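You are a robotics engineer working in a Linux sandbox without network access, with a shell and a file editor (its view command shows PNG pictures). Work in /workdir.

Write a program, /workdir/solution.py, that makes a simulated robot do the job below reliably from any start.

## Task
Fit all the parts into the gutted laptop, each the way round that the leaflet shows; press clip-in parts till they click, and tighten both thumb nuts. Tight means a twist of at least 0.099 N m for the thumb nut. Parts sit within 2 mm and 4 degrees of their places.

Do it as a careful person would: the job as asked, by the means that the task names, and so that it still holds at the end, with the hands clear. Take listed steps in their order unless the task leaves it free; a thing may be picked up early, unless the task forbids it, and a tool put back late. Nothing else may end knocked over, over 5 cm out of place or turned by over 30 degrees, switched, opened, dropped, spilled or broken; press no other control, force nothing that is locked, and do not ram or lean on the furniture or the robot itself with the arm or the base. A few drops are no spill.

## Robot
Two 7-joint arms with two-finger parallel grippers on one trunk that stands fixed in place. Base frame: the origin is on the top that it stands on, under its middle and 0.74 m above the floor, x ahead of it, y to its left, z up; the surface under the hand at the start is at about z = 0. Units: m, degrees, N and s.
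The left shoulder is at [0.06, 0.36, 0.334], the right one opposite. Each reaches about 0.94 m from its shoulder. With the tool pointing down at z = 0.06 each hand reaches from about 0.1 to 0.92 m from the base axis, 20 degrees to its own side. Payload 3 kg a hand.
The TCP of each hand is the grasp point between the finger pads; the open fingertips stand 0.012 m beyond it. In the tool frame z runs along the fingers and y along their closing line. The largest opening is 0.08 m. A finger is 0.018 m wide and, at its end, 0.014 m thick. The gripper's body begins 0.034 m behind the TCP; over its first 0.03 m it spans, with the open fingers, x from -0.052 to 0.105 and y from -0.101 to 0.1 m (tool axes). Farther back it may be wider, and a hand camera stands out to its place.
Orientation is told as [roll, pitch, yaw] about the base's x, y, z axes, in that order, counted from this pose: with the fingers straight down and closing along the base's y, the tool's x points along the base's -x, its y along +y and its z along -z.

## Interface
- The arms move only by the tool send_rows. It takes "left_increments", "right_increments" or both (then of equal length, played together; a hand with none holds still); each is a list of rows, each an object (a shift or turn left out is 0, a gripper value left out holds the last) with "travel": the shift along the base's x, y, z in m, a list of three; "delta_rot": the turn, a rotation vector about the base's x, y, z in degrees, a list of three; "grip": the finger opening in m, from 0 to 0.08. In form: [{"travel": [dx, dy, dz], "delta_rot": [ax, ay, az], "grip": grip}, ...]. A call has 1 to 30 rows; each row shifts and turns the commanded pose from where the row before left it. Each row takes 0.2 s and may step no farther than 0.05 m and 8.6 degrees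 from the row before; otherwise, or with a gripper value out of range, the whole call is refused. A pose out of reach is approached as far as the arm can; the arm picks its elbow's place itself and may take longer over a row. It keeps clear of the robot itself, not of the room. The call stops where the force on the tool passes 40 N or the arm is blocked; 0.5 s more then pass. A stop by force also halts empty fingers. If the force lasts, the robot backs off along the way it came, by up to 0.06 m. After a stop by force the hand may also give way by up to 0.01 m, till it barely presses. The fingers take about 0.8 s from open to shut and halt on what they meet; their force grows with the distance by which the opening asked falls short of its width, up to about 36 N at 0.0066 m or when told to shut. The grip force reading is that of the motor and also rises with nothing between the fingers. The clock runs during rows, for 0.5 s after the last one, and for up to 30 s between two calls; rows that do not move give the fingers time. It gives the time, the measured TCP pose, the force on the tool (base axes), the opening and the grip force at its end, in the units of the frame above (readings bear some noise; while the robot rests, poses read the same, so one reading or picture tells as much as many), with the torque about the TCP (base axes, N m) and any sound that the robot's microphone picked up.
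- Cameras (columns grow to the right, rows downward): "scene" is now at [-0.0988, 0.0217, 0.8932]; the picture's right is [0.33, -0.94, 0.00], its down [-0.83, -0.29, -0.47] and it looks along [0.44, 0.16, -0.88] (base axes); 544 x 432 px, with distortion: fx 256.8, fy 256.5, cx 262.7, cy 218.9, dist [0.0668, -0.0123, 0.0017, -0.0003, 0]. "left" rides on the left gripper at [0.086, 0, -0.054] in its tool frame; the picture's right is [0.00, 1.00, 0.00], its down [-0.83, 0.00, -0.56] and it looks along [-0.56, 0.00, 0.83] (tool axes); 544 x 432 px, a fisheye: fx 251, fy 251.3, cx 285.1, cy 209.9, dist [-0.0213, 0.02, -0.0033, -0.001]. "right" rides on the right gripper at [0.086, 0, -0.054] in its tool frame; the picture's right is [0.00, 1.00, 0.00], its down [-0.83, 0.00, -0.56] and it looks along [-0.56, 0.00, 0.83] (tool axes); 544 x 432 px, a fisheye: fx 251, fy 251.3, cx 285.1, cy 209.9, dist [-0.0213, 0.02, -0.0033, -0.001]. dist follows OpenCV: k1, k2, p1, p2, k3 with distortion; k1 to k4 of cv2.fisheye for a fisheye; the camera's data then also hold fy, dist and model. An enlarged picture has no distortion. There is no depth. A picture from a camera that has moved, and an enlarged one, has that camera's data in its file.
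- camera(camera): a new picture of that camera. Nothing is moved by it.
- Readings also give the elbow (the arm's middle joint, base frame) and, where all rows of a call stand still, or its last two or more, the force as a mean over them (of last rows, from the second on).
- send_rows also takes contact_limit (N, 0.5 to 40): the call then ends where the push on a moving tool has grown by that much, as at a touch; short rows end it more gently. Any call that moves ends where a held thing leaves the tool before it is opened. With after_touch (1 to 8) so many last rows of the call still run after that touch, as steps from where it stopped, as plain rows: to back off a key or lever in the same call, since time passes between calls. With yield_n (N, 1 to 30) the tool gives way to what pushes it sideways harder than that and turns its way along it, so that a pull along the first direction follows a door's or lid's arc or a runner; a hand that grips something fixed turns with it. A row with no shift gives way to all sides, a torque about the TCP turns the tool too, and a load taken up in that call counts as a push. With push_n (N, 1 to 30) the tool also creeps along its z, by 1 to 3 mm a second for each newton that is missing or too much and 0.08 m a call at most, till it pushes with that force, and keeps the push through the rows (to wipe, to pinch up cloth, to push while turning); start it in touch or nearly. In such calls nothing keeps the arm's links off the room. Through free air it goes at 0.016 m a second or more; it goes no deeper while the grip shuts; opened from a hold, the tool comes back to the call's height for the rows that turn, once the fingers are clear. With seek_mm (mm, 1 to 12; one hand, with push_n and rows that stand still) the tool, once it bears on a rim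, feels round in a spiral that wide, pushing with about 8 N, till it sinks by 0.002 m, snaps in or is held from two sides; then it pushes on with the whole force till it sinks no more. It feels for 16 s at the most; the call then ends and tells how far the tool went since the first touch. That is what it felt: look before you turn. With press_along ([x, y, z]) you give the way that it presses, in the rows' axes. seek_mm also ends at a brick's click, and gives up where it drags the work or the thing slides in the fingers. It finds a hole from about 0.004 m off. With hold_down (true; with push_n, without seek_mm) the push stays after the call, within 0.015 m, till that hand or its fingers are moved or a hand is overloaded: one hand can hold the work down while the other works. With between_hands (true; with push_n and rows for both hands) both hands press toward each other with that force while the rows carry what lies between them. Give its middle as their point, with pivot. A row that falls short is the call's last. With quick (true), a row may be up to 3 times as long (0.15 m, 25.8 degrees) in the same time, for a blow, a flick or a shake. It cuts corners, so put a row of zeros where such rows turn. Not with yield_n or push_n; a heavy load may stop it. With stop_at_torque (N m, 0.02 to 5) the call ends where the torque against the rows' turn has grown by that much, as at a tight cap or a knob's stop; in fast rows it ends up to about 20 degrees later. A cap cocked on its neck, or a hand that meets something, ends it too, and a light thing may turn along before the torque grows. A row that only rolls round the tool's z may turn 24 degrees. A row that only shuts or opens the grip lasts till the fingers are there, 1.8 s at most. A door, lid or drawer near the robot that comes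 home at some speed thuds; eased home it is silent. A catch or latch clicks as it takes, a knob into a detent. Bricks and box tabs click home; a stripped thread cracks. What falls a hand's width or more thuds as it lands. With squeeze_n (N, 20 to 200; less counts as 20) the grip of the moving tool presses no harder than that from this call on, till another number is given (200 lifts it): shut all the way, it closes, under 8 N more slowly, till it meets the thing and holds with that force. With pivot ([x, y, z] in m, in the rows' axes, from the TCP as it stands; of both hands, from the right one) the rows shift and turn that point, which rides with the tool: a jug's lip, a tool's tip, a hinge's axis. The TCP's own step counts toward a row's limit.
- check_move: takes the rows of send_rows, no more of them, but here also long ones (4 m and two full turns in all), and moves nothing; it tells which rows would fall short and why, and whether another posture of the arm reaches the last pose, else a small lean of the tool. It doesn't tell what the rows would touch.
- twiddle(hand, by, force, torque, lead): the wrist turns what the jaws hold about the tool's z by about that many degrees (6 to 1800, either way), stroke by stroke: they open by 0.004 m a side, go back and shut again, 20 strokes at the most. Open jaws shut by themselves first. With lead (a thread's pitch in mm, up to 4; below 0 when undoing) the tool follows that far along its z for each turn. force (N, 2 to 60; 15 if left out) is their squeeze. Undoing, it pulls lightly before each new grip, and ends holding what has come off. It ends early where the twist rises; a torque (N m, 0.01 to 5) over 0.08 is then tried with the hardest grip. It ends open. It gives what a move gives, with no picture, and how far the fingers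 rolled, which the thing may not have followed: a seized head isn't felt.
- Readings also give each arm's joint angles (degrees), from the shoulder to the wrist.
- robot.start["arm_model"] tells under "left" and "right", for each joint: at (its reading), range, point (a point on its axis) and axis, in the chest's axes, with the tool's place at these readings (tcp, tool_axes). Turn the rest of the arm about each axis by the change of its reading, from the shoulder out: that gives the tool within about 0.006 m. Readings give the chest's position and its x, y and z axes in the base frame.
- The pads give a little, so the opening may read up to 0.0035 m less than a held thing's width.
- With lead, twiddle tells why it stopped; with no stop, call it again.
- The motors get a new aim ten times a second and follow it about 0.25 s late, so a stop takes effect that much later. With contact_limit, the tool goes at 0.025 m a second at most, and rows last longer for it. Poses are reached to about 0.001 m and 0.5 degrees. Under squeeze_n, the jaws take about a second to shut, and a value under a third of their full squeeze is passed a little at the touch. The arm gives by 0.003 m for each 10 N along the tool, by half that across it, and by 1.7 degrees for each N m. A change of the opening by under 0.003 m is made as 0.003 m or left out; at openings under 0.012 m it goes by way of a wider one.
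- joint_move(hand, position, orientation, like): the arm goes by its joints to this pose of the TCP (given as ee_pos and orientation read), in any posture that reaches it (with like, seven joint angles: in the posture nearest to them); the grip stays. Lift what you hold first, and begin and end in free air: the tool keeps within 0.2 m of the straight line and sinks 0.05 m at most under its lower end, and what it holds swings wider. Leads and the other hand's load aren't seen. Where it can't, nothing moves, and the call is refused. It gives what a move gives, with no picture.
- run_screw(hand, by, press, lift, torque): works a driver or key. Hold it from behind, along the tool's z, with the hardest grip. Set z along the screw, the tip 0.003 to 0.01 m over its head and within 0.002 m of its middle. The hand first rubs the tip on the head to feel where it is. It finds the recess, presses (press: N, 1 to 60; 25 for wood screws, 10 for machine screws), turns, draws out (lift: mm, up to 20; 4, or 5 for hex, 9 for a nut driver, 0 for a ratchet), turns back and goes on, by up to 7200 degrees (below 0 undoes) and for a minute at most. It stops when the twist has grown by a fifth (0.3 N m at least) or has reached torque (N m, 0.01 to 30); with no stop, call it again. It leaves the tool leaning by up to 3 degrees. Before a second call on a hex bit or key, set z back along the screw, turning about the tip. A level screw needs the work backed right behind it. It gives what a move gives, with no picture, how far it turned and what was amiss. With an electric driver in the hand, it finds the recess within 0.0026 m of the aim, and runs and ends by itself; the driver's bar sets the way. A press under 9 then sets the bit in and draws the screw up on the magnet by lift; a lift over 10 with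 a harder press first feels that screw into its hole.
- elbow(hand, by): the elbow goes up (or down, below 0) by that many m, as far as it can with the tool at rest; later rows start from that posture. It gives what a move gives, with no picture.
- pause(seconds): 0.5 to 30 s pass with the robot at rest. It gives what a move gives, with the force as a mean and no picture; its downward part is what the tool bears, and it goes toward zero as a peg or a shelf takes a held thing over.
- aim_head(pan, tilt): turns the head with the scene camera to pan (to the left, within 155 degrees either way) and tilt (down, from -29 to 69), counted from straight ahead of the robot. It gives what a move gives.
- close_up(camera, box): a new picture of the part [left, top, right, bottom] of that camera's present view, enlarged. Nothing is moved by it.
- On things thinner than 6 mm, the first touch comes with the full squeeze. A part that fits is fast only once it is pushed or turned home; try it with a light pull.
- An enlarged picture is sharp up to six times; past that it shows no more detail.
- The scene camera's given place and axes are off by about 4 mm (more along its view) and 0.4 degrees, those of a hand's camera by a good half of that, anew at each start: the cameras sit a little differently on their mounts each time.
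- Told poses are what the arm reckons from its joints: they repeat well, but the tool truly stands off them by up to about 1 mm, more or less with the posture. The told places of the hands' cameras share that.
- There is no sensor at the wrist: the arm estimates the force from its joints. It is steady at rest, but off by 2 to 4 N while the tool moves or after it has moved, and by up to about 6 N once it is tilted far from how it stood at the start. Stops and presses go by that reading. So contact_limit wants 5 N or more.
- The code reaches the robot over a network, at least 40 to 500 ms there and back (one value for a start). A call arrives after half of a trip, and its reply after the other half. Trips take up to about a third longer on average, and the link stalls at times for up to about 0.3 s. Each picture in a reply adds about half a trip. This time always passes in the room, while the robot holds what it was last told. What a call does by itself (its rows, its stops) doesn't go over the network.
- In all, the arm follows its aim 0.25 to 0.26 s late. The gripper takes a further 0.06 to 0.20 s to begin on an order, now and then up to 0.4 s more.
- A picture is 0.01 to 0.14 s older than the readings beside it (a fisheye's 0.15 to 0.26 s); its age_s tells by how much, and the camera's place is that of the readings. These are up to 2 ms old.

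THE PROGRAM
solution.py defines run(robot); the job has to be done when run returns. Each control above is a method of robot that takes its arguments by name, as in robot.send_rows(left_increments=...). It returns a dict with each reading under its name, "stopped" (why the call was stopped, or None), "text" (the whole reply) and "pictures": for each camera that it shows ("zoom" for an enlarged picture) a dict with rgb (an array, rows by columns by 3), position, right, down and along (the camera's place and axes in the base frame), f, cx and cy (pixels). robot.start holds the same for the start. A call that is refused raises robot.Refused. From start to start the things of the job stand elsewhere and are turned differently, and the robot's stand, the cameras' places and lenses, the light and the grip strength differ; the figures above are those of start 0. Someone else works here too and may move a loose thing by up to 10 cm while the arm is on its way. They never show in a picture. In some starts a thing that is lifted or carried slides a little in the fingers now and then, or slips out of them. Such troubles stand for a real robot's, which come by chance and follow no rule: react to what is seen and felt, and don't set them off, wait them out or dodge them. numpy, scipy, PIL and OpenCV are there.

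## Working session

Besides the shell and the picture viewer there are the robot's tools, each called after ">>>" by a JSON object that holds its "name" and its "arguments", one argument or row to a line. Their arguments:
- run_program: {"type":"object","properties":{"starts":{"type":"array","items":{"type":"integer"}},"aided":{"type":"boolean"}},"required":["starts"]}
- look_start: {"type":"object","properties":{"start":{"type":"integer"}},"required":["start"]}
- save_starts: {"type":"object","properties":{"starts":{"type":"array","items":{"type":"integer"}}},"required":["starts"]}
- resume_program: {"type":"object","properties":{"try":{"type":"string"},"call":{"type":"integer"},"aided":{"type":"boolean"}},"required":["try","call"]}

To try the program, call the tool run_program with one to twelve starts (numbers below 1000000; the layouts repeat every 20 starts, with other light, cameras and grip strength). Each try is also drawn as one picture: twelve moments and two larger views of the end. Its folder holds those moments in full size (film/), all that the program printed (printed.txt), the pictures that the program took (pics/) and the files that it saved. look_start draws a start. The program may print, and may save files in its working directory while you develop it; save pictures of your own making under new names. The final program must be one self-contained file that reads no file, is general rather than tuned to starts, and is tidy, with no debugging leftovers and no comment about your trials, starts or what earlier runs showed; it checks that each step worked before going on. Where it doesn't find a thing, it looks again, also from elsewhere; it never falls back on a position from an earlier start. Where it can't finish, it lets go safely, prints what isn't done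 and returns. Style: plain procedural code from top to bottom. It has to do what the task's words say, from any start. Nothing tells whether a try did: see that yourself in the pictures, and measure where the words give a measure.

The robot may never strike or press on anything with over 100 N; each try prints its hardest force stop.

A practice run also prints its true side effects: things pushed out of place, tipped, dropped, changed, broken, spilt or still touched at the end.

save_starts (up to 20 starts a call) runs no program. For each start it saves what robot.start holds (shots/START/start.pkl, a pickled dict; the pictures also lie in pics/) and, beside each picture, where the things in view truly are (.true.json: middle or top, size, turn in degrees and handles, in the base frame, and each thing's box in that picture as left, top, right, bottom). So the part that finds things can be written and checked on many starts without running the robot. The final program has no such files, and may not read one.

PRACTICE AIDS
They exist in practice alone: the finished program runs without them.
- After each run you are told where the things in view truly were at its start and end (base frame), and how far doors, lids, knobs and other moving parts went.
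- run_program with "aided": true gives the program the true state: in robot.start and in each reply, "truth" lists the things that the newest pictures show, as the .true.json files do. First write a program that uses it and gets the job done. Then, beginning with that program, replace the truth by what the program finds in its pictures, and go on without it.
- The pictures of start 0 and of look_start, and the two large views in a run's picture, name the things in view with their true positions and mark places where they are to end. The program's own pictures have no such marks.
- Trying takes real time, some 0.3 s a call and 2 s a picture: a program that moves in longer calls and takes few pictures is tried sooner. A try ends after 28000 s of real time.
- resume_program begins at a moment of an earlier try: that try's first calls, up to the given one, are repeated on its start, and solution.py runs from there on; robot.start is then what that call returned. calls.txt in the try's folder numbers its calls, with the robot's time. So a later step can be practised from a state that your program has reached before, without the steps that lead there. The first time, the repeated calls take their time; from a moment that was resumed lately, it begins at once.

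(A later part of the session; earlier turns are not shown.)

```bash
cd /workdir && wc -l src/*.py && cat src/10_base.py src/20_models.py src/30_arms.py
```

```text
   89 src/10_base.py
  183 src/20_models.py
  325 src/30_arms.py
  116 src/40_pictures.py
  174 src/50_finding.py
  243 src/60_locating.py
  407 src/70_handling.py
  138 src/90_run.py
 1675 total
"""Refit the gutted laptop: find each part with the hand cameras, set it in its place, press it home, tighten the nuts.

A pose is a 4 x 4 matrix in metres. A model is a list of upright prisms, written in millimetres in the thing's own
frame. The laptop's frame has x to the right and y toward the hinges; each part has the same axes once it is fitted.
"""
import heapq
import itertools

import cv2
import numpy as np
from numpy.linalg import inv, norm
from scipy.optimize import least_squares
from scipy.spatial.transform import Rotation

MM = 0.001
DEGREE = np.pi / 180
HANDS = ("left", "right")
TIP = 0.0127        # the fingertips beyond the tool's point


class Trouble(Exception):
    """A step did not work as it should."""


# ---------------------------------------------------------------- poses

def frame(position=(0, 0, 0), axes=np.eye(3)):
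    pose = np.eye(4)
    pose[:3, :3], pose[:3, 3] = axes, position
    return pose


def turn(x=0.0, y=0.0, z=0.0):
    return Rotation.from_euler("xyz", [x, y, z], degrees=True).as_matrix()


def flat(x, y, z, yaw=0.0):
    return frame((x, y, z), turn(z=yaw))


def upright(x, y, z, yaw, lean=0.0):
    """The tool with its fingers down, leaning about its closing line."""
    return frame((x, y, z), turn(y=lean + 180, z=yaw))


def tips_at(x, y, z, yaw, lean=0.0):
    """The tool with the lowest edge of its fingertips at a point."""
    return upright(x, y, z, yaw, lean) @ frame((0.009 * np.sign(lean), 0, -TIP))


def raised(pose, by):
    return frame((0, 0, by)) @ pose


def at_height(pose, height):
    return raised(pose, height - pose[2, 3])


def backed(pose, height):
    """The tool drawn back along its fingers to a height."""
    return pose @ frame((0, 0, (height - pose[2, 3]) / pose[2, 2]))


def nudge(step):
    return frame(step[:3], Rotation.from_rotvec(step[3:]).as_matrix())


def difference(pose):
    return np.r_[pose[:3, 3], Rotation.from_matrix(pose[:3, :3]).as_rotvec()]


def carry(pose, points):
    return np.asarray(points) @ pose[:3, :3].T + pose[:3, 3]


def heading(pose):
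    """The yaw of a thing or of the tool, in degrees."""
    return np.degrees(np.arctan2(-pose[0, 1], pose[1, 1]))


def apart(a, b):
    return norm(a[:2, 3] - b[:2, 3])


def doubt(across, up, tilt, yaw):
    """The covariance of a pose, from millimetres and degrees."""
    return np.diag(np.r_[across * MM, across * MM, up * MM, tilt * DEGREE, tilt * DEGREE, yaw * DEGREE] ** 2)


# ---------------------------------------------------------------- what the things look like

TABLE, PINK, FLOOR, HOLE = (70, 115, 115), (220, 150, 165), (94, 101, 104), (45, 50, 50)
DARK, GREY, SILVER, STEEL, WHITE = (58, 63, 63), (118, 127, 130), (160, 171, 174), (195, 208, 208), (212, 226, 224)
GREEN, BLUE, RED = (62, 118, 88), (62, 90, 128), (145, 72, 66)
YELLOW, GOLD, COPPER, BEIGE = (228, 200, 88), (195, 178, 90), (177, 114, 70), (215, 214, 180)


def prism(rim, low, high, colour, sharp=True):
    """The rim runs anticlockwise. Only sharp prisms have edges to measure by; the others just hide things."""
    return {"rim": np.array(rim, float) * MM, "low": low * MM, "high": high * MM, "colour": colour, "sharp": sharp,
            "shade": 0.55}


def smooth(shape):
    """A shape with rounded rims, of which only the outline shows."""
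    return dict(shape, shade=1.0)


def block(x, y, wide, deep, low, high, colour, corner=0.0, sharp=True):
    rim = []
    for k, (sx, sy) in enumerate(((1, 1), (-1, 1), (-1, -1), (1, -1))):
        for a in np.radians(90 * k + np.linspace(0, 90, 4 if corner else 1)):
            rim.append((x + sx * (wide / 2 - corner) + corner * np.cos(a),
                        y + sy * (deep / 2 - corner) + corner * np.sin(a)))
    return prism(rim, low, high, colour, sharp)


def patch(left, right, front, back, level, colour):
    return block((left + right) / 2, (front + back) / 2, right - left, back - front, level, level, colour)


def disc(x, y, wide, low, high, colour, deep=None, sharp=True):
    a = np.linspace(0, 2 * np.pi, 20, endpoint=False)
    return prism(np.c_[x + wide / 2 * np.cos(a), y + (deep or wide) / 2 * np.sin(a)], low, high, colour, sharp)


def pipe_side(offset):
    a = np.radians(np.linspace(0, 90, 7))
    first = np.c_[-31 - (15 + offset) * np.sin(a), 15 - (15 + offset) * np.cos(a)]
    second = np.c_[-61 + (15 - offset) * np.cos(a), 31 + (15 - offset) * np.sin(a)]
    return np.vstack([(14, -offset), first, second, (-116, 46 - offset)])


BOARD_POSTS = ((-66, -14), (-66, 82), (130, -14), (130, 82), (32, 34))
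PINS = [(-66, 82, 18.5), (130, -14, 18.5), (-140, -6, 16.8), (-112, -6, 16.8), (-146, 31, 16.5), (-100, 77, 16.5),
        *((x, y, 16.5) for x in (-148, 148) for y in (-51, -89))]
BOSSES = [(x, y) for x in (-162, 0, 162) for y in (-106, 106)]
WALLS = ((0, -113.7, 328, 2.5), (-168.7, -65, 2.5, 88), (-168.7, 60, 2.5, 98), (168.7, -24, 2.5, 170),
         (168.7, 97, 2.5, 24), (0, 113.7, 55, 2.5), (-125, 113.7, 78, 2.5), (125, 113.7, 78, 2.5))
CARD_SOCKETS = ((38, 26, 65.5), (38, -24, 65.5), (89, 28, 19.9))
CHIPS = ((-96.5, 23.5, 7.4), (-96.5, 11.5, 7.4), (-96.5, -0.5, 7.4), (-28.9, 34.9, 14.7), (-13.5, 36.4, 9.6),
         (-38, -16, 8.5), (23.5, 0.4, 7.5), (53.8, 0.4, 7.7), (84, 0, 8.75))
MODELS = {
    "laptop": [
        block(0, 0, 339.5, 229.5, 0, 10, FLOOR, sharp=False),
        *(disc(x, y, 8.1, 13, 13, GOLD) for x, y in BOARD_POSTS),
        *(disc(x, -6, 7.3, 11.9, 11.9, GOLD) for x in (-140, -112)),
        *(disc(x, y, 3.6, 10, top - 2, FLOOR, sharp=False) for x, y, top in PINS),
        *(disc(x, y, 1.9, top, top, WHITE) for x, y, top in PINS),
        *(disc(x, y, 6, 10, 16.2, DARK, sharp=False) for x, y in BOSSES),
        *(disc(x, y, 3.2, 16.3, 16.3, GOLD) for x, y in BOSSES),
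        *(block(x, 105, 40, 12, 10, 16.8, STEEL, sharp=False) for x in (-57, 57)),
        *(block(x, 105, 36.6, 8.5, 18, 18, WHITE) for x in (-57, 57)),
        *(block(*wall, 10, 17.6, FLOOR, sharp=False) for wall in WALLS),
        *(block(*wall, 17.7, 17.7, STEEL) for wall in WALLS)],
    "main board": [
        block(0, 0, 208.15, 108.15, 0, 1.6, BLUE, 2), block(-19, 0, 21.7, 29.7, 1.6, 10.6, STEEL, 0.7),
        disc(-98, 48, 4.5, 1.61, 1.61, HOLE), disc(98, -48, 4.5, 1.61, 1.61, HOLE),
        block(-68, 16, 34, 34, 1.6, 4.9, BEIGE),
        *(disc(-68, y, 9.3, 1.6, 7.55, GOLD) for y in (46, -14)),
        *(disc(-68, y, 5, 7.55, 14.5, STEEL, sharp=False) for y in (46, -14)),
        *(disc(-68, y, 3, 17, 17, WHITE) for y in (46, -14)),
        *(block(x, y, wide, 23.6, 1.6, 4.9, DARK) for x, y, wide in CARD_SOCKETS),
        *(block(x, y - 10.7, wide, 2.2, 4.95, 4.95, GOLD) for x, y, wide in CARD_SOCKETS),
        block(-56, -40, 77.5, 15.9, 1.6, 4.9, DARK), block(-93.65, -40, 2.2, 15.9, 4.95, 4.95, GOLD),
        disc(89, -22, 16, 1.6, 4.9, DARK), disc(89, -22, 8.1, 4.95, 4.95, GOLD),
        block(27, 50.5, 34.2, 5.2, 1.6, 2.9, WHITE),
        *(block(x, -50.6, 14.2, 5.2, 1.6, 2.9, WHITE) for x in (11, 37, 67)),
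        *(block(x, y, wide, wide, 1.8, 1.8, DARK) for x, y, wide in CHIPS)],
    "processor": [
        block(0, 0, 37.7, 37.7, 0, 1.6, GREEN), block(0, 0, 18.1, 11.9, 1.6, 2.5, GREY),
        prism([(-18.1, -18.1), (-10, -18.1), (-18.1, -10)], 1.65, 1.65, YELLOW)],
    "solid state stick": [
        block(0, 0, 80.3, 22.1, 0, 1.65, DARK), block(9.1, 0, 47.6, 17.5, 1.65, 3.45, DARK, sharp=False),
        patch(-14, 32.2, -8.06, 8.06, 3.5, WHITE), patch(-40.1, -36, -10.2, 10.2, 1.66, GOLD)],
    "wifi card": [
        block(0, 0, 22.15, 30.2, 0, 1.68, RED, 1), block(0, 0, 18, 18, 1.68, 3.45, GREY, sharp=False),
        block(0, 0, 17.1, 17.1, 3.5, 3.5, WHITE), *(disc(x, 12, 2.7, 2.9, 2.9, GOLD) for x in (-5, 5)),
        patch(-9.06, -3.75, -14.9, -11.35, 1.69, GOLD), patch(-1.35, 9.5, -14.9, -11.35, 1.69, GOLD)],
    "ram module": [
        block(0, 0, 67.9, 30.2, 0, 1.64, GREEN, 1),
        *(block(16.07 * k, 2, 12.1, 18.1, 1.64, 3.27, DARK) for k in (-1.5, -0.5, 0.5, 1.5)),
        patch(-32.3, -10.2, -14.9, -11.35, 1.65, GOLD), patch(-6.8, 31.7, -14.9, -11.35, 1.65, GOLD)],
    "coin cell": [disc(0, 0, 20.1, 0, 2.85, STEEL)],
    "cooling fan": [
        block(0, 0, 56.2, 56.2, 0, 9.85, DARK, 3), block(0, 0, 55.8, 55.8, 9.9, 9.9, STEEL, 3),
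        disc(0, 0, 38.1, 9.91, 9.91, DARK), disc(0, 0, 15.1, 9.92, 9.92, STEEL),
        prism([(0, 27.2), (-6.75, 20.1), (6.75, 20.1)], 9.92, 9.92, RED),
        *(disc(s, s, 4.5, 9.91, 9.91, HOLE) for s in (-23, 23))],
    "port board": [
        block(0, 0, 62.25, 28.15, 0, 1.56, GREEN, 2), block(-23.5, 0, 16.5, 14.5, 1.56, 9.3, STEEL),
        block(10.55, 0, 8.9, 18, 1.56, 7.8, WHITE), *(disc(x, 0, 4.4, 1.57, 1.57, HOLE) for x in (-3, 25))],
    "heat sink": [
        block(0, 0, 30, 76, 10.7, 13.7, GREY, 4), *(disc(0, y, 5.9, 13.71, 13.71, HOLE) for y in (-30, 30)),
        block(-86.8, 46.2, 57.8, 16.2, 0, 13.3, COPPER),
        prism(np.vstack([pipe_side(-5), pipe_side(5)[::-1]]), 13.8, 15.5, COPPER)],
    "thumb nut": [
        disc(0, 0, 15, 9, 9, GOLD), disc(0, 0, 16.2, 0, 8.3, HOLE, sharp=False), disc(0, 0, 5.9, 9.01, 9.01, HOLE)],
    "hinge cover": [smooth(block(0, 0, 43.8, 15.65, 0, 10.2, GREY, 0.6))],
    "charging jack": [
        smooth(block(0, 0, 17.9, 13.8, 0.7, 10.7, YELLOW, 1)), patch(-8.06, -1.94, -7.17, 7.17, 11.3, STEEL)],
    "hard disk": [
        block(0, 0, 78.1, 53.6, 0, 8.3, SILVER), patch(-21.75, 34.25, -21, 21, 8.9, WHITE),
        patch(-39, -32.7, -18, 18, 8.9, DARK)],
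    "battery": [
        block(0, 0, 160, 55.6, 0, 8.4, DARK), patch(-64.3, 14.2, -22.1, -9, 8.9, WHITE),
        patch(54.1, 72.8, 19.9, 28.2, 8.9, WHITE)],
    "speaker": [
        block(0, 0, 24.1, 50.2, 0, 9, DARK, 3.5), disc(0, 0, 16.15, 9.5, 9.5, STEEL, 25.7),
        *(disc(0, y, 8.45, 9.55, 9.55, BLUE) for y in (-19, 19)),
        *(disc(0, y, 4.3, 9.56, 9.56, HOLE) for y in (-19, 19))],
}
ALIKE_AFTER = {"coin cell": 30, "thumb nut": 30, "hinge cover": 180, "speaker": 180}
TRAY, LEAFLET = 14 * MM, 0.423        # the height of the cards on their tray, the width of the leaflet
PITCH, TIGHT = 0.8 * MM, 0.125        # the studs' thread, and the twist to tighten to (N m)
SLIDE = 0.04                          # how far the laptop may be slid from where it stands
CARDS = ("processor", "solid state stick", "wifi card", "ram module", "coin cell")
ROUND = ("coin cell", "thumb nut")
CLIP_IN = CARDS + ("hinge cover", "charging jack", "hard disk", "battery")
HEMMED_IN = ("hinge cover", "hard disk", "battery")     # these leave the fingers little room to open

# The leaflet's steps: each part and where its foot belongs in the laptop.
STEPS = (("main board", 32, 34, 13),
         ("processor", -36, 50, 17.9), ("solid state stick", -24, -6, 17.9), ("wifi card", 121, 62, 17.9),
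         ("ram module", 70, 60, 17.9), ("ram module", 70, 10, 17.9), ("coin cell", 121, 12, 17.9),
         ("cooling fan", -123, 54, 10), ("port board", -137, -6, 11.9),
         ("heat sink", -36, 50, 10), ("thumb nut", -36, 80, 23.5), ("thumb nut", -36, 20, 23.5),
         ("hinge cover", -57, 105, 10), ("hinge cover", 57, 105, 10), ("charging jack", 158, 72, 10),
         ("hard disk", 85, -70, 10), ("battery", -44, -70, 10), ("speaker", -148, -70, 10), ("speaker", 148, -70, 10))

# Grips that leave the fingers room in the laptop, the best first: where on the part (x, y), the closing line,
# the width there, the fingertips' height over the part's foot, and how far over its seat the part is let go.
GRIPS = {"main board": [(-19, 0, "y", 29.7, 7.6, 0)],
         "processor": [(0, 0, "x", 37.7, -1.2, 0)],
         "solid state stick": [(5, 0, "y", 22.1, -1.2, 0)],
         "wifi card": [(0, 0, "x", 22.15, -1.0, 1.2)],
         "ram module": [(x, 0, "y", 30.2, -1.2, 0) for x in (0, 20, -20)],
         "coin cell": [(0, 0, "y", 20.1, 0.3, 2.4)],
         "cooling fan": [(0, 0, "y", 56.2, 4.5, 0), (0, 0, "x", 56.2, 5.5, 0)],
         "port board": [(10.5, 0, "y", 18, 2.5, 0)],
         "heat sink": [(-46, 23, "x", 10, 12, 0)],
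         "thumb nut": [(0, 0, "x", 16.2, 4.2, 0)],
         "hinge cover": [(0, 6.5, "x", 43.8, 5.7, 3)],
         "charging jack": [(-2, 0, "y", 13.8, 4.5, 0)],
         "hard disk": [(0, 0, "y", 53.6, 3, 0)],
         "battery": [(x, 0, "y", 55.6, 3, 0) for x in (0, 22, -25, -50, 62)],
         "speaker": [(0, 0, "y", 50.2, 3, 0), (0, 0, "x", 24.1, 4.5, 4.5)]}
# The blocks by which a part can be fetched out of a corner: where (x, y), their size, and the fingertips' height.
HANDLES = {"main board": [(-19, 0, 21.7, 29.7, 4)],
           "processor": [(0, 0, 37.7, 37.7, -1.2)],
           "solid state stick": [(0, 0, 80.3, 22.1, -1.2)],
           "wifi card": [(0, 0, 22.15, 30.2, -1.2)],
           "ram module": [(0, 0, 67.9, 30.2, -1.2)],
           "coin cell": [(0, 0, 20.1, 20.1, 0.3)],
           "cooling fan": [(0, 0, 56.2, 56.2, 1.5)],
           "port board": [(10.5, 0, 8.9, 18, 2.5), (-23.5, 0, 16.5, 14.5, 2.5)],
           "heat sink": [(-46, 23, 10, 16, 10), (0, 0, 30, 76, 8)],
           "thumb nut": [(0, 0, 16.2, 16.2, 1.5)],
           "hinge cover": [(0, 0, 43.8, 15.65, 1.5)],
           "charging jack": [(0, 0, 17.9, 13.8, 1.5)],
           "hard disk": [(0, 0, 78.1, 53.6, 1.5)],
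           "battery": [(0, 0, 160, 55.6, 1.5)],
           "speaker": [(0, 0, 24.1, 50.2, 1.5)]}
# How high each part is where the fingers take it.
SIDES = {"main board": 10.6, "port board": 7.8, "heat sink": 15.5}
# The flat top on which a thing is pressed or drawn along: where (x, y), how high, and how far from there it extends.
TOPS = {"laptop": (13, 34, 10, 0, 0), "main board": (-19, 0, 10.6, 5, 8), "processor": (0, 0, 2.5, 5, 3),
        "solid state stick": (0, 0, 3.5, 10, 4), "wifi card": (0, 0, 3.5, 5, 5), "ram module": (0, 0, 3.27, 22, 5),
        "coin cell": (0, 0, 2.85, 5, 5), "cooling fan": (0, 0, 9.9, 18, 18), "port board": (10.5, 0, 7.8, 2, 5),
        "heat sink": (0, 0, 15.5, 8, 2), "thumb nut": (0, 0, 9, 3, 3), "hinge cover": (0, 0, 10.2, 14, 3),
        "charging jack": (0, 0, 11.3, 4, 3), "hard disk": (0, 0, 8.9, 22, 15), "battery": (0, 0, 8.4, 45, 15),
        "speaker": (0, 0, 9.5, 5, 15)}
# ---------------------------------------------------------------- the arms and the room about them

now = {}        # the latest readings
arms = {}       # for each hand: its joints, its camera, what it holds
sounds = []     # what was heard in each move
room = {}       # the table's edges, the leaflet's pose, the pictures of the whole table

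CRUISE = 0.07           # the tool's height over all that lies on the table
OVER_ALL = 0.36         # the tool's height over the leaflet, too
REST = np.array([0, -45, 0, 110, 0, 115, -45.0])    # the arm drawn up over its own foot
TUCKED = (-65, 0, 145, 0, 100)                      # its middle joints when it has to get round the head's pole
< truncated lines 294-297 >
... -0.036, 0, 0.036, 0.072)), (0.093, 0, -0.066, 0.019),
    (0.06, 0, -0.08, 0.024), (-0.031, 0, -0.052, 0.026), (0, -0.03, 0, 0.01), (0, 0.03, 0, 0.01),
    (0, 0, -0.12, 0.051), (0.03, 0, -0.125, 0.046), (0, 0, -0.18, 0.05), (0, 0, -0.25, 0.055)])


def learn_arms(start):
    chest = frame(start["chest position"], np.array(start["chest axes"]).T)
    for hand in HANDS:
        model = start["arm_model"][hand]
        axes = np.array(model["axis"]) @ chest[:3, :3].T
        tool = frame(model["tcp"], Rotation.from_matrix(np.array(model["tool_axes"]).T).as_matrix())
        arms[hand] = {"at": np.array(model["at"]), "range": np.array(model["range"]), "tool": chest @ tool,
                      "points": carry(chest, model["point"]), "axes": axes / norm(axes, axis=1)[:, None],
                      "lens": start["pictures"][hand], "mount": np.eye(4), "level": 0.0,
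                      "true": False, "load": None, "parked": False}
        arms[hand]["resting"] = balls(hand, REST)


def other(hand):
    return HANDS[hand == "left"]


def tool_pose(hand):
    return frame(now[hand + "_ee_pos"], turn(*now[hand + "_orientation"]) @ turn(y=180))


def posture(hand):
    return np.array(now[hand + "_joint angles"])


def bearing_of(hand, point):
    x, y = point[:2] - arms[hand]["points"][0, :2]
    return np.degrees(np.arctan2(y, x))


def chain(hand, joints):
    """A point on each joint, each joint's axis, and the tool's pose."""
    arm = arms[hand]
    turns = Rotation.from_rotvec(arm["axes"] * (joints - arm["at"])[:, None], degrees=True).as_matrix()
    axes, shift, points, ways = np.eye(3), np.zeros(3), np.empty((7, 3)), np.empty((7, 3))
    for k, point in enumerate(arm["points"]):
        points[k], ways[k] = axes @ point + shift, axes @ arm["axes"][k]
        axes = axes @ turns[k]
        shift = points[k] - axes @ point
    return points, ways, frame(shift, axes) @ arm["tool"]


def solve(hand, pose, joints):
    """The joint angles near the given ones that reach the pose, with the last joint left as it is."""
    joints, (low, high) = np.array(joints, float), arms[hand]["range"].T
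    for _ in range(20):
        points, ways, tool = chain(hand, joints)
        miss = np.r_[pose[:3, 3] - tool[:3, 3], 0.3 * difference(pose @ inv(tool))[3:]]
        if norm(miss) < 0.3 * MM:
            return joints if (joints > low + 2).all() and (joints < high - 2).all() and joints[3] > 45 else None
        slope = np.c_[np.cross(ways, tool[:3, 3] - points), 0.3 * ways].T[:, :6]
        step = np.degrees(np.linalg.solve(slope.T @ slope + (1e-5 + 0.02 * miss @ miss) * np.eye(6), slope.T @ miss))
        joints[:6] += step * min(1, 25 / np.abs(step).max())
    return None


def balls(hand, joints):
    """Balls (x, y, z, radius) that cover the arm: the foot and shoulder first, the hand and its load last."""
    (_, shoulder, upper, elbow, wrist, _, _), ways, tool = chain(hand, joints)
    links = [*((shoulder * (1, 1, s), 0.0855) for s in (0.12, 0.23, 0.35)), (shoulder * (1, 1, 0.65), 0.075),
             *((shoulder + s * ways[1], 0.075) for s in (-0.055, 0.055)), ((shoulder + upper) / 2, 0.07),
             *((elbow + s * ways[3], 0.075) for s in (-0.045, 0.045)), (wrist - 0.3 * ways[4] * mirror(hand), 0.07),
             *((wrist - s * ways[4] * mirror(hand), 0.085) for s in (0.1, 0.2)),
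             *((wrist + s * ways[5], 0.062) for s in (-0.06, 0.06))]
    own = HAND_BALLS if arms[hand]["load"] is None else np.vstack([HAND_BALLS, arms[hand]["load"]["balls"]])
    return np.vstack([[(*centre, radius) for centre, radius in links], np.c_[carry(tool, own[:, :3]), own[:, 3]]])


def mirror(hand):
    return np.sign(arms[hand]["axes"][0, 2])


def outside(*gaps):
    """The distance from a body, given the distances from its faces."""
    return norm(np.maximum(gaps, 0), axis=0) + np.minimum(np.max(gaps, axis=0), 0)


def room_gap(points):
    """How far each point is from the walls, the bench behind, the head's pole and the leaflet."""
    x, y, z = points.T
    gaps = [room["back"] - x, room["left"] - y, y - room["right"], outside(x - room["front"] + 0.14, z - 0.25),
            np.hypot(x, y) - 0.024, outside(np.hypot(x, y) - 0.056, z - 0.042), outside(np.hypot(x, y) - 0.12, 0.82 - z),
            outside(np.abs(x + 0.026) - 0.098, np.abs(y) - 0.029, np.abs(z - 0.096) - 0.013)]
    if "leaflet" in room:
        along, behind, _ = carry(inv(room["leaflet"]), points).T
        gaps.append(outside(np.abs(along) - LEAFLET / 2 - 2 * MM, np.maximum(0.485 * z - 0.875 * behind - 0.006, z - 0.28)))
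    else:
        gaps.append(outside(0.35 - x, z - 0.3))
    return np.min(gaps, axis=0)


def between(some, others):
    return (norm(some[:, None, :3] - others[:, :3], axis=2) - some[:, None, 3] - others[:, 3]).min()


def clearance(hand, joints, beside):
    """The least gap between the arm and the room, its own foot and shoulder, or the balls beside it."""
    own = balls(hand, joints)
    fold = 175 - joints[3] - 20 * max(0, np.sin(mirror(hand) * joints[4] * DEGREE))
    return min((room_gap(own[6:, :3]) - own[6:, 3]).min(), between(own[12:], own[:3]) - 0.02,
               between(own[12:], own[3:6]) - 0.012, between(own[6:], beside) - 0.02, 0.005 * fold)


def hand_gap(pose, opening=0.04):
    """The least gap between the hand and the room or the space that the robot keeps clear about the arms' feet."""
    fingers = [(x, side * (opening / 2 + y), TIP - 0.004, 0.004) for x in (-0.005, 0.005) for y in (0.004, 0.01)
               for side in (1, -1)]
    own, feet = np.vstack([HAND_BALLS, fingers]), np.vstack([arms[hand]["resting"][:3] for hand in HANDS])
    own[:, :3] = carry(pose, own[:, :3])
    return min((room_gap(own[:, :3]) - own[:, 3]).min(), between(own, feet) - 0.02)


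def postures(hand, pose, swings=PLAIN + FLIPPED, then=None, spare=-2 * MM):
    """The postures, the plainest first, that reach the pose and go on to the next while the other arm rests."""
    x, y, _ = pose[:3, 3] - arms[hand]["points"][0]
    bearing, side, (low, high) = np.degrees(np.arctan2(y, x)), mirror(hand), arms[hand]["range"][6]
    way = [pose] if then is None else [pose, pose @ nudge(difference(inv(pose) @ then) / 2), then]
    if np.hypot(x, y) > 0.9 or any(hand_gap(stop) < spare for stop in way[::-1]):
        return
    for swing in swings:
        roll, out = (side * (bearing - heading(pose) + swing) - low) % 360 + low, swing / 140
        if low + 8 < roll < high - 8 and (swing in PLAIN or np.hypot(x, y) < 0.36):
            found = [[side * (bearing + 10 * out), 10, -15 * side * out, 140 + 18 * abs(out), -147 * side * out,
                      30 - 38 * abs(out), roll]]
            for stop in way:
                found.append(solve(hand, stop, found[-1]))
                if found[-1] is None or clearance(hand, found[-1], arms[other(hand)]["resting"]) < spare:
                    break
            else:
                yield found[1]


def reachable(hand, pose):
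    return next(postures(hand, pose), None) is not None


def underside(hand, joints):
    own = balls(hand, joints)[12:]
    return (own[:, 2] - own[:, 3]).min()


def leg(hand, start, end, beside, least, splits=3):
    """The postures that lead from one to another without sinking, swinging up or leaving less room, or None."""
    first, middle, last = (chain(hand, joints)[2] for joints in (start, (start + end) / 2, end))
    sag = (first[2, 3] + last[2, 3]) / 2 - middle[2, 3]
    if splits and abs(end[4] - start[4]) < 60 and abs(sag) > (0.008 if min(first[2, 3], last[2, 3]) < 0.15 else 0.015):
        level = solve(hand, raised(middle, sag), (start + end) / 2)
        if level is not None:
            half = leg(hand, start, level, beside, least, splits - 1)
            rest = half and leg(hand, level, end, beside, least, splits - 1)
            return rest and half + rest
    lowest = min(0.04, underside(hand, start), underside(hand, end)) - 3 * MM
    for share in np.linspace(1, 0, int(np.abs(end - start).max() / 4) + 2)[:-1]:
        joints = start + share * (end - start)
        if underside(hand, joints) < lowest or clearance(hand, joints, beside) < least:
            return None
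    return [end]


def route(hand, start, goal, beside):
    """The shortest way found to a posture: straight, or by way of postures that are drawn in or raised."""
    least = min(0.0, clearance(hand, start, beside) - MM, clearance(hand, goal, beside) - MM)
    straight = leg(hand, start, goal, beside, least)
    if straight:
        return straight
    stops, foot = [(start, 0), (goal, 0)], arms[hand]["points"][0]
    for end in (start, goal):
        tool = chain(hand, end)[2]
        own = bearing_of(hand, tool[:3, 3])
        for height, share in itertools.product({max(tool[2, 3], z) for z in (CRUISE, 0.15, OVER_ALL + 0.03)}, (1, 0.5)):
            place = foot[:2] + 0.36 * np.array([np.cos(share * own * DEGREE), np.sin(share * own * DEGREE)])
            found = [solve(hand, upright(*place, height, share * own - mirror(hand) * roll),
                           [mirror(hand) * share * own, 10, 0, 140, 0, 30, roll]) for roll in (start[6], goal[6])]
            lifted = solve(hand, at_height(tool, height), end)
            found += [] if lifted is None else [lifted * (share, 1, 1, 1, 1, 1, 1)]
            stops += [(joints, 20 + 400 * height) for joints in found if joints is not None]
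        stops += [(np.r_[first, TUCKED, roll], 200) for first in (0, end[0], mirror(hand) * own) for roll in (end[6], -180)]
    stops[2:] = [stop for stop in stops[2:] if clearance(hand, stop[0], beside) > 0]
    queue, ways = [(0.0, 0, 0)], {}
    while queue:
        cost, to, since = heapq.heappop(queue)
        way = None if to in ways else leg(hand, stops[since][0], stops[to][0], beside, least) if to else []
        if way is not None:
            ways[to] = ways.get(since, []) + way
            if to == 1:
                return ways[to]
            for k, (joints, toll) in enumerate(stops):
                heapq.heappush(queue, (cost + toll + norm(joints - stops[to][0]), k, to))
    return None


# ---------------------------------------------------------------- moves

def send(robot, hand, rows, **options):
    now.update(robot.send_rows(**{hand + "_increments": rows}, **options))
    arms[hand]["parked"] = False
    sounds.append(str(now.pop("heard", "")))
    return now["stopped"]


def rows_to(hand, pose, pace=0.03):
    tool = tool_pose(hand)
    shift, spin = pose[:3, 3] - tool[:3, 3], np.degrees(difference(pose @ inv(tool))[3:])
    count = min(28, int(max(norm(shift) / pace, norm(spin) / 7)) + 1)
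    return [{"travel": (shift / count).tolist(), "delta_rot": (spin / count).tolist()}] * count


def glide(robot, hand, pose, pace=0.03):
    """Move the tool in a straight line through free air."""
    for _ in range(3):
        if send(robot, hand, rows_to(hand, pose, pace) + [{}]):
            raise Trouble(f"the {hand} hand was stopped: {now['stopped']}")
        if norm(tool_pose(hand)[:3, 3] - pose[:3, 3]) < 3 * MM:
            return
    raise Trouble(f"the {hand} hand fell short of its aim")


def lower(robot, hand, pose, step=2.5 * MM, steer=True):
    """Lower the tool in small steps, held to the pose's line, till it is there or is held up; give the height left."""
    asked = tool_pose(hand)[2, 3]
    while True:
        tool = tool_pose(hand)
        left, lag = tool[2, 3] - pose[2, 3], tool[2, 3] - asked
        if lag > 2.5 * MM:
            send(robot, hand, [{"travel": [0, 0, (lag - MM) / 2]}] * 2)
        if left < 0.25 * MM or lag > 2.5 * MM:
            return left
        down = max(min(left, step), 0.5 * MM)
        asked -= down
        miss = steer * np.r_[pose[:2, 3] - tool[:2, 3], 0, difference(pose @ inv(tool))[3:]]
        miss *= 0.8 * (np.abs(miss) > SLACK)
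        aim = frame(tool[:3, 3] + miss[:3] - (0, 0, down), nudge(miss)[:3, :3] @ tool[:3, :3])
        if send(robot, hand, rows_to(hand, aim, MM) + [{}]):
            return tool_pose(hand)[2, 3] - pose[2, 3]


def force(hand):
    return np.array(now[hand + "_contact_force"])


def snapped(since):
    return any("snap" in sound or "click" in sound for sound in sounds[since:])


def push(robot, hand, rest, most, since):
    """Bear down bit by bit, easing any load from the side, till something has snapped or the force is reached."""
    start = tool_pose(hand)[2, 3]
    while not snapped(since) and start - tool_pose(hand)[2, 3] < 6 * MM:
        load = force(hand) - rest
        step = np.r_[0.07 * MM * load[:2], -np.clip((most - load[2]) * 0.3, 0.5, 1.6) * MM]
        if load[2] > most or send(robot, hand, [{"travel": (step / 2).tolist()}] * 2 + [{}] * 2):
            break
    level, load = tool_pose(hand)[2, 3], force(hand)[2] - rest[2]
    send(robot, hand, [{"travel": [0, 0, 0.1 * MM * max(load, 0) + MM]}] * 3)
    return level


def grip(robot, hand, opening):
    send(robot, hand, [{"grip": float(np.clip(opening, 0, 0.08))}, {}])
    return now[hand + "_finger_gap"]


def swing(robot, hand, joints, pose=None, splits=3):
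    """Go to a posture by the joints, in shorter steps where the robot refuses the whole; tell whether it went."""
    pose = chain(hand, joints)[2] if pose is None else pose
    angles = Rotation.from_matrix(pose[:3, :3] @ turn(y=180)).as_euler("xyz", degrees=True)
    try:
        now.update(robot.joint_move(hand=hand, position=pose[:3, 3].tolist(), orientation=angles.tolist(),
                                    like=joints.tolist()))
    except robot.Refused:
        return splits > 0 and swing(robot, hand, (posture(hand) + joints) / 2, None, splits - 1) \
            and swing(robot, hand, joints, pose, splits - 1)
    arms[hand]["parked"] = False
    if now["stopped"]:
        raise Trouble(f"the {hand} arm was stopped: {now['stopped']}")
    return True


def rise(robot, hand):
    if tool_pose(hand)[2, 3] < CRUISE - 5 * MM:
        glide(robot, hand, backed(tool_pose(hand), CRUISE), pace=0.015)


def follow(robot, hand, joints, pose=None):
    way = route(hand, posture(hand), joints, balls(other(hand), posture(other(hand))))
    return way and all(swing(robot, hand, stop) for stop in way[:-1]) and swing(robot, hand, joints, pose)


def park(robot, hand):
    if not arms[hand]["parked"]:
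        rise(robot, hand)
        if not follow(robot, hand, REST):
            raise Trouble(f"the {hand} arm cannot get out of the way")
        arms[hand]["parked"] = True


def go(robot, hand, poses, then=None):
    """Go to the first of these poses to which there is a clear way, in a posture that can go on to the next."""
    park(robot, other(hand))
    rise(robot, hand)
    for swings, pose in itertools.product((PLAIN, FLIPPED), poses):
        if any(follow(robot, hand, joints, pose) for joints in postures(hand, pose, swings, then)):
            return pose
    raise Trouble(f"the {hand} hand has no clear way to its aim")
```

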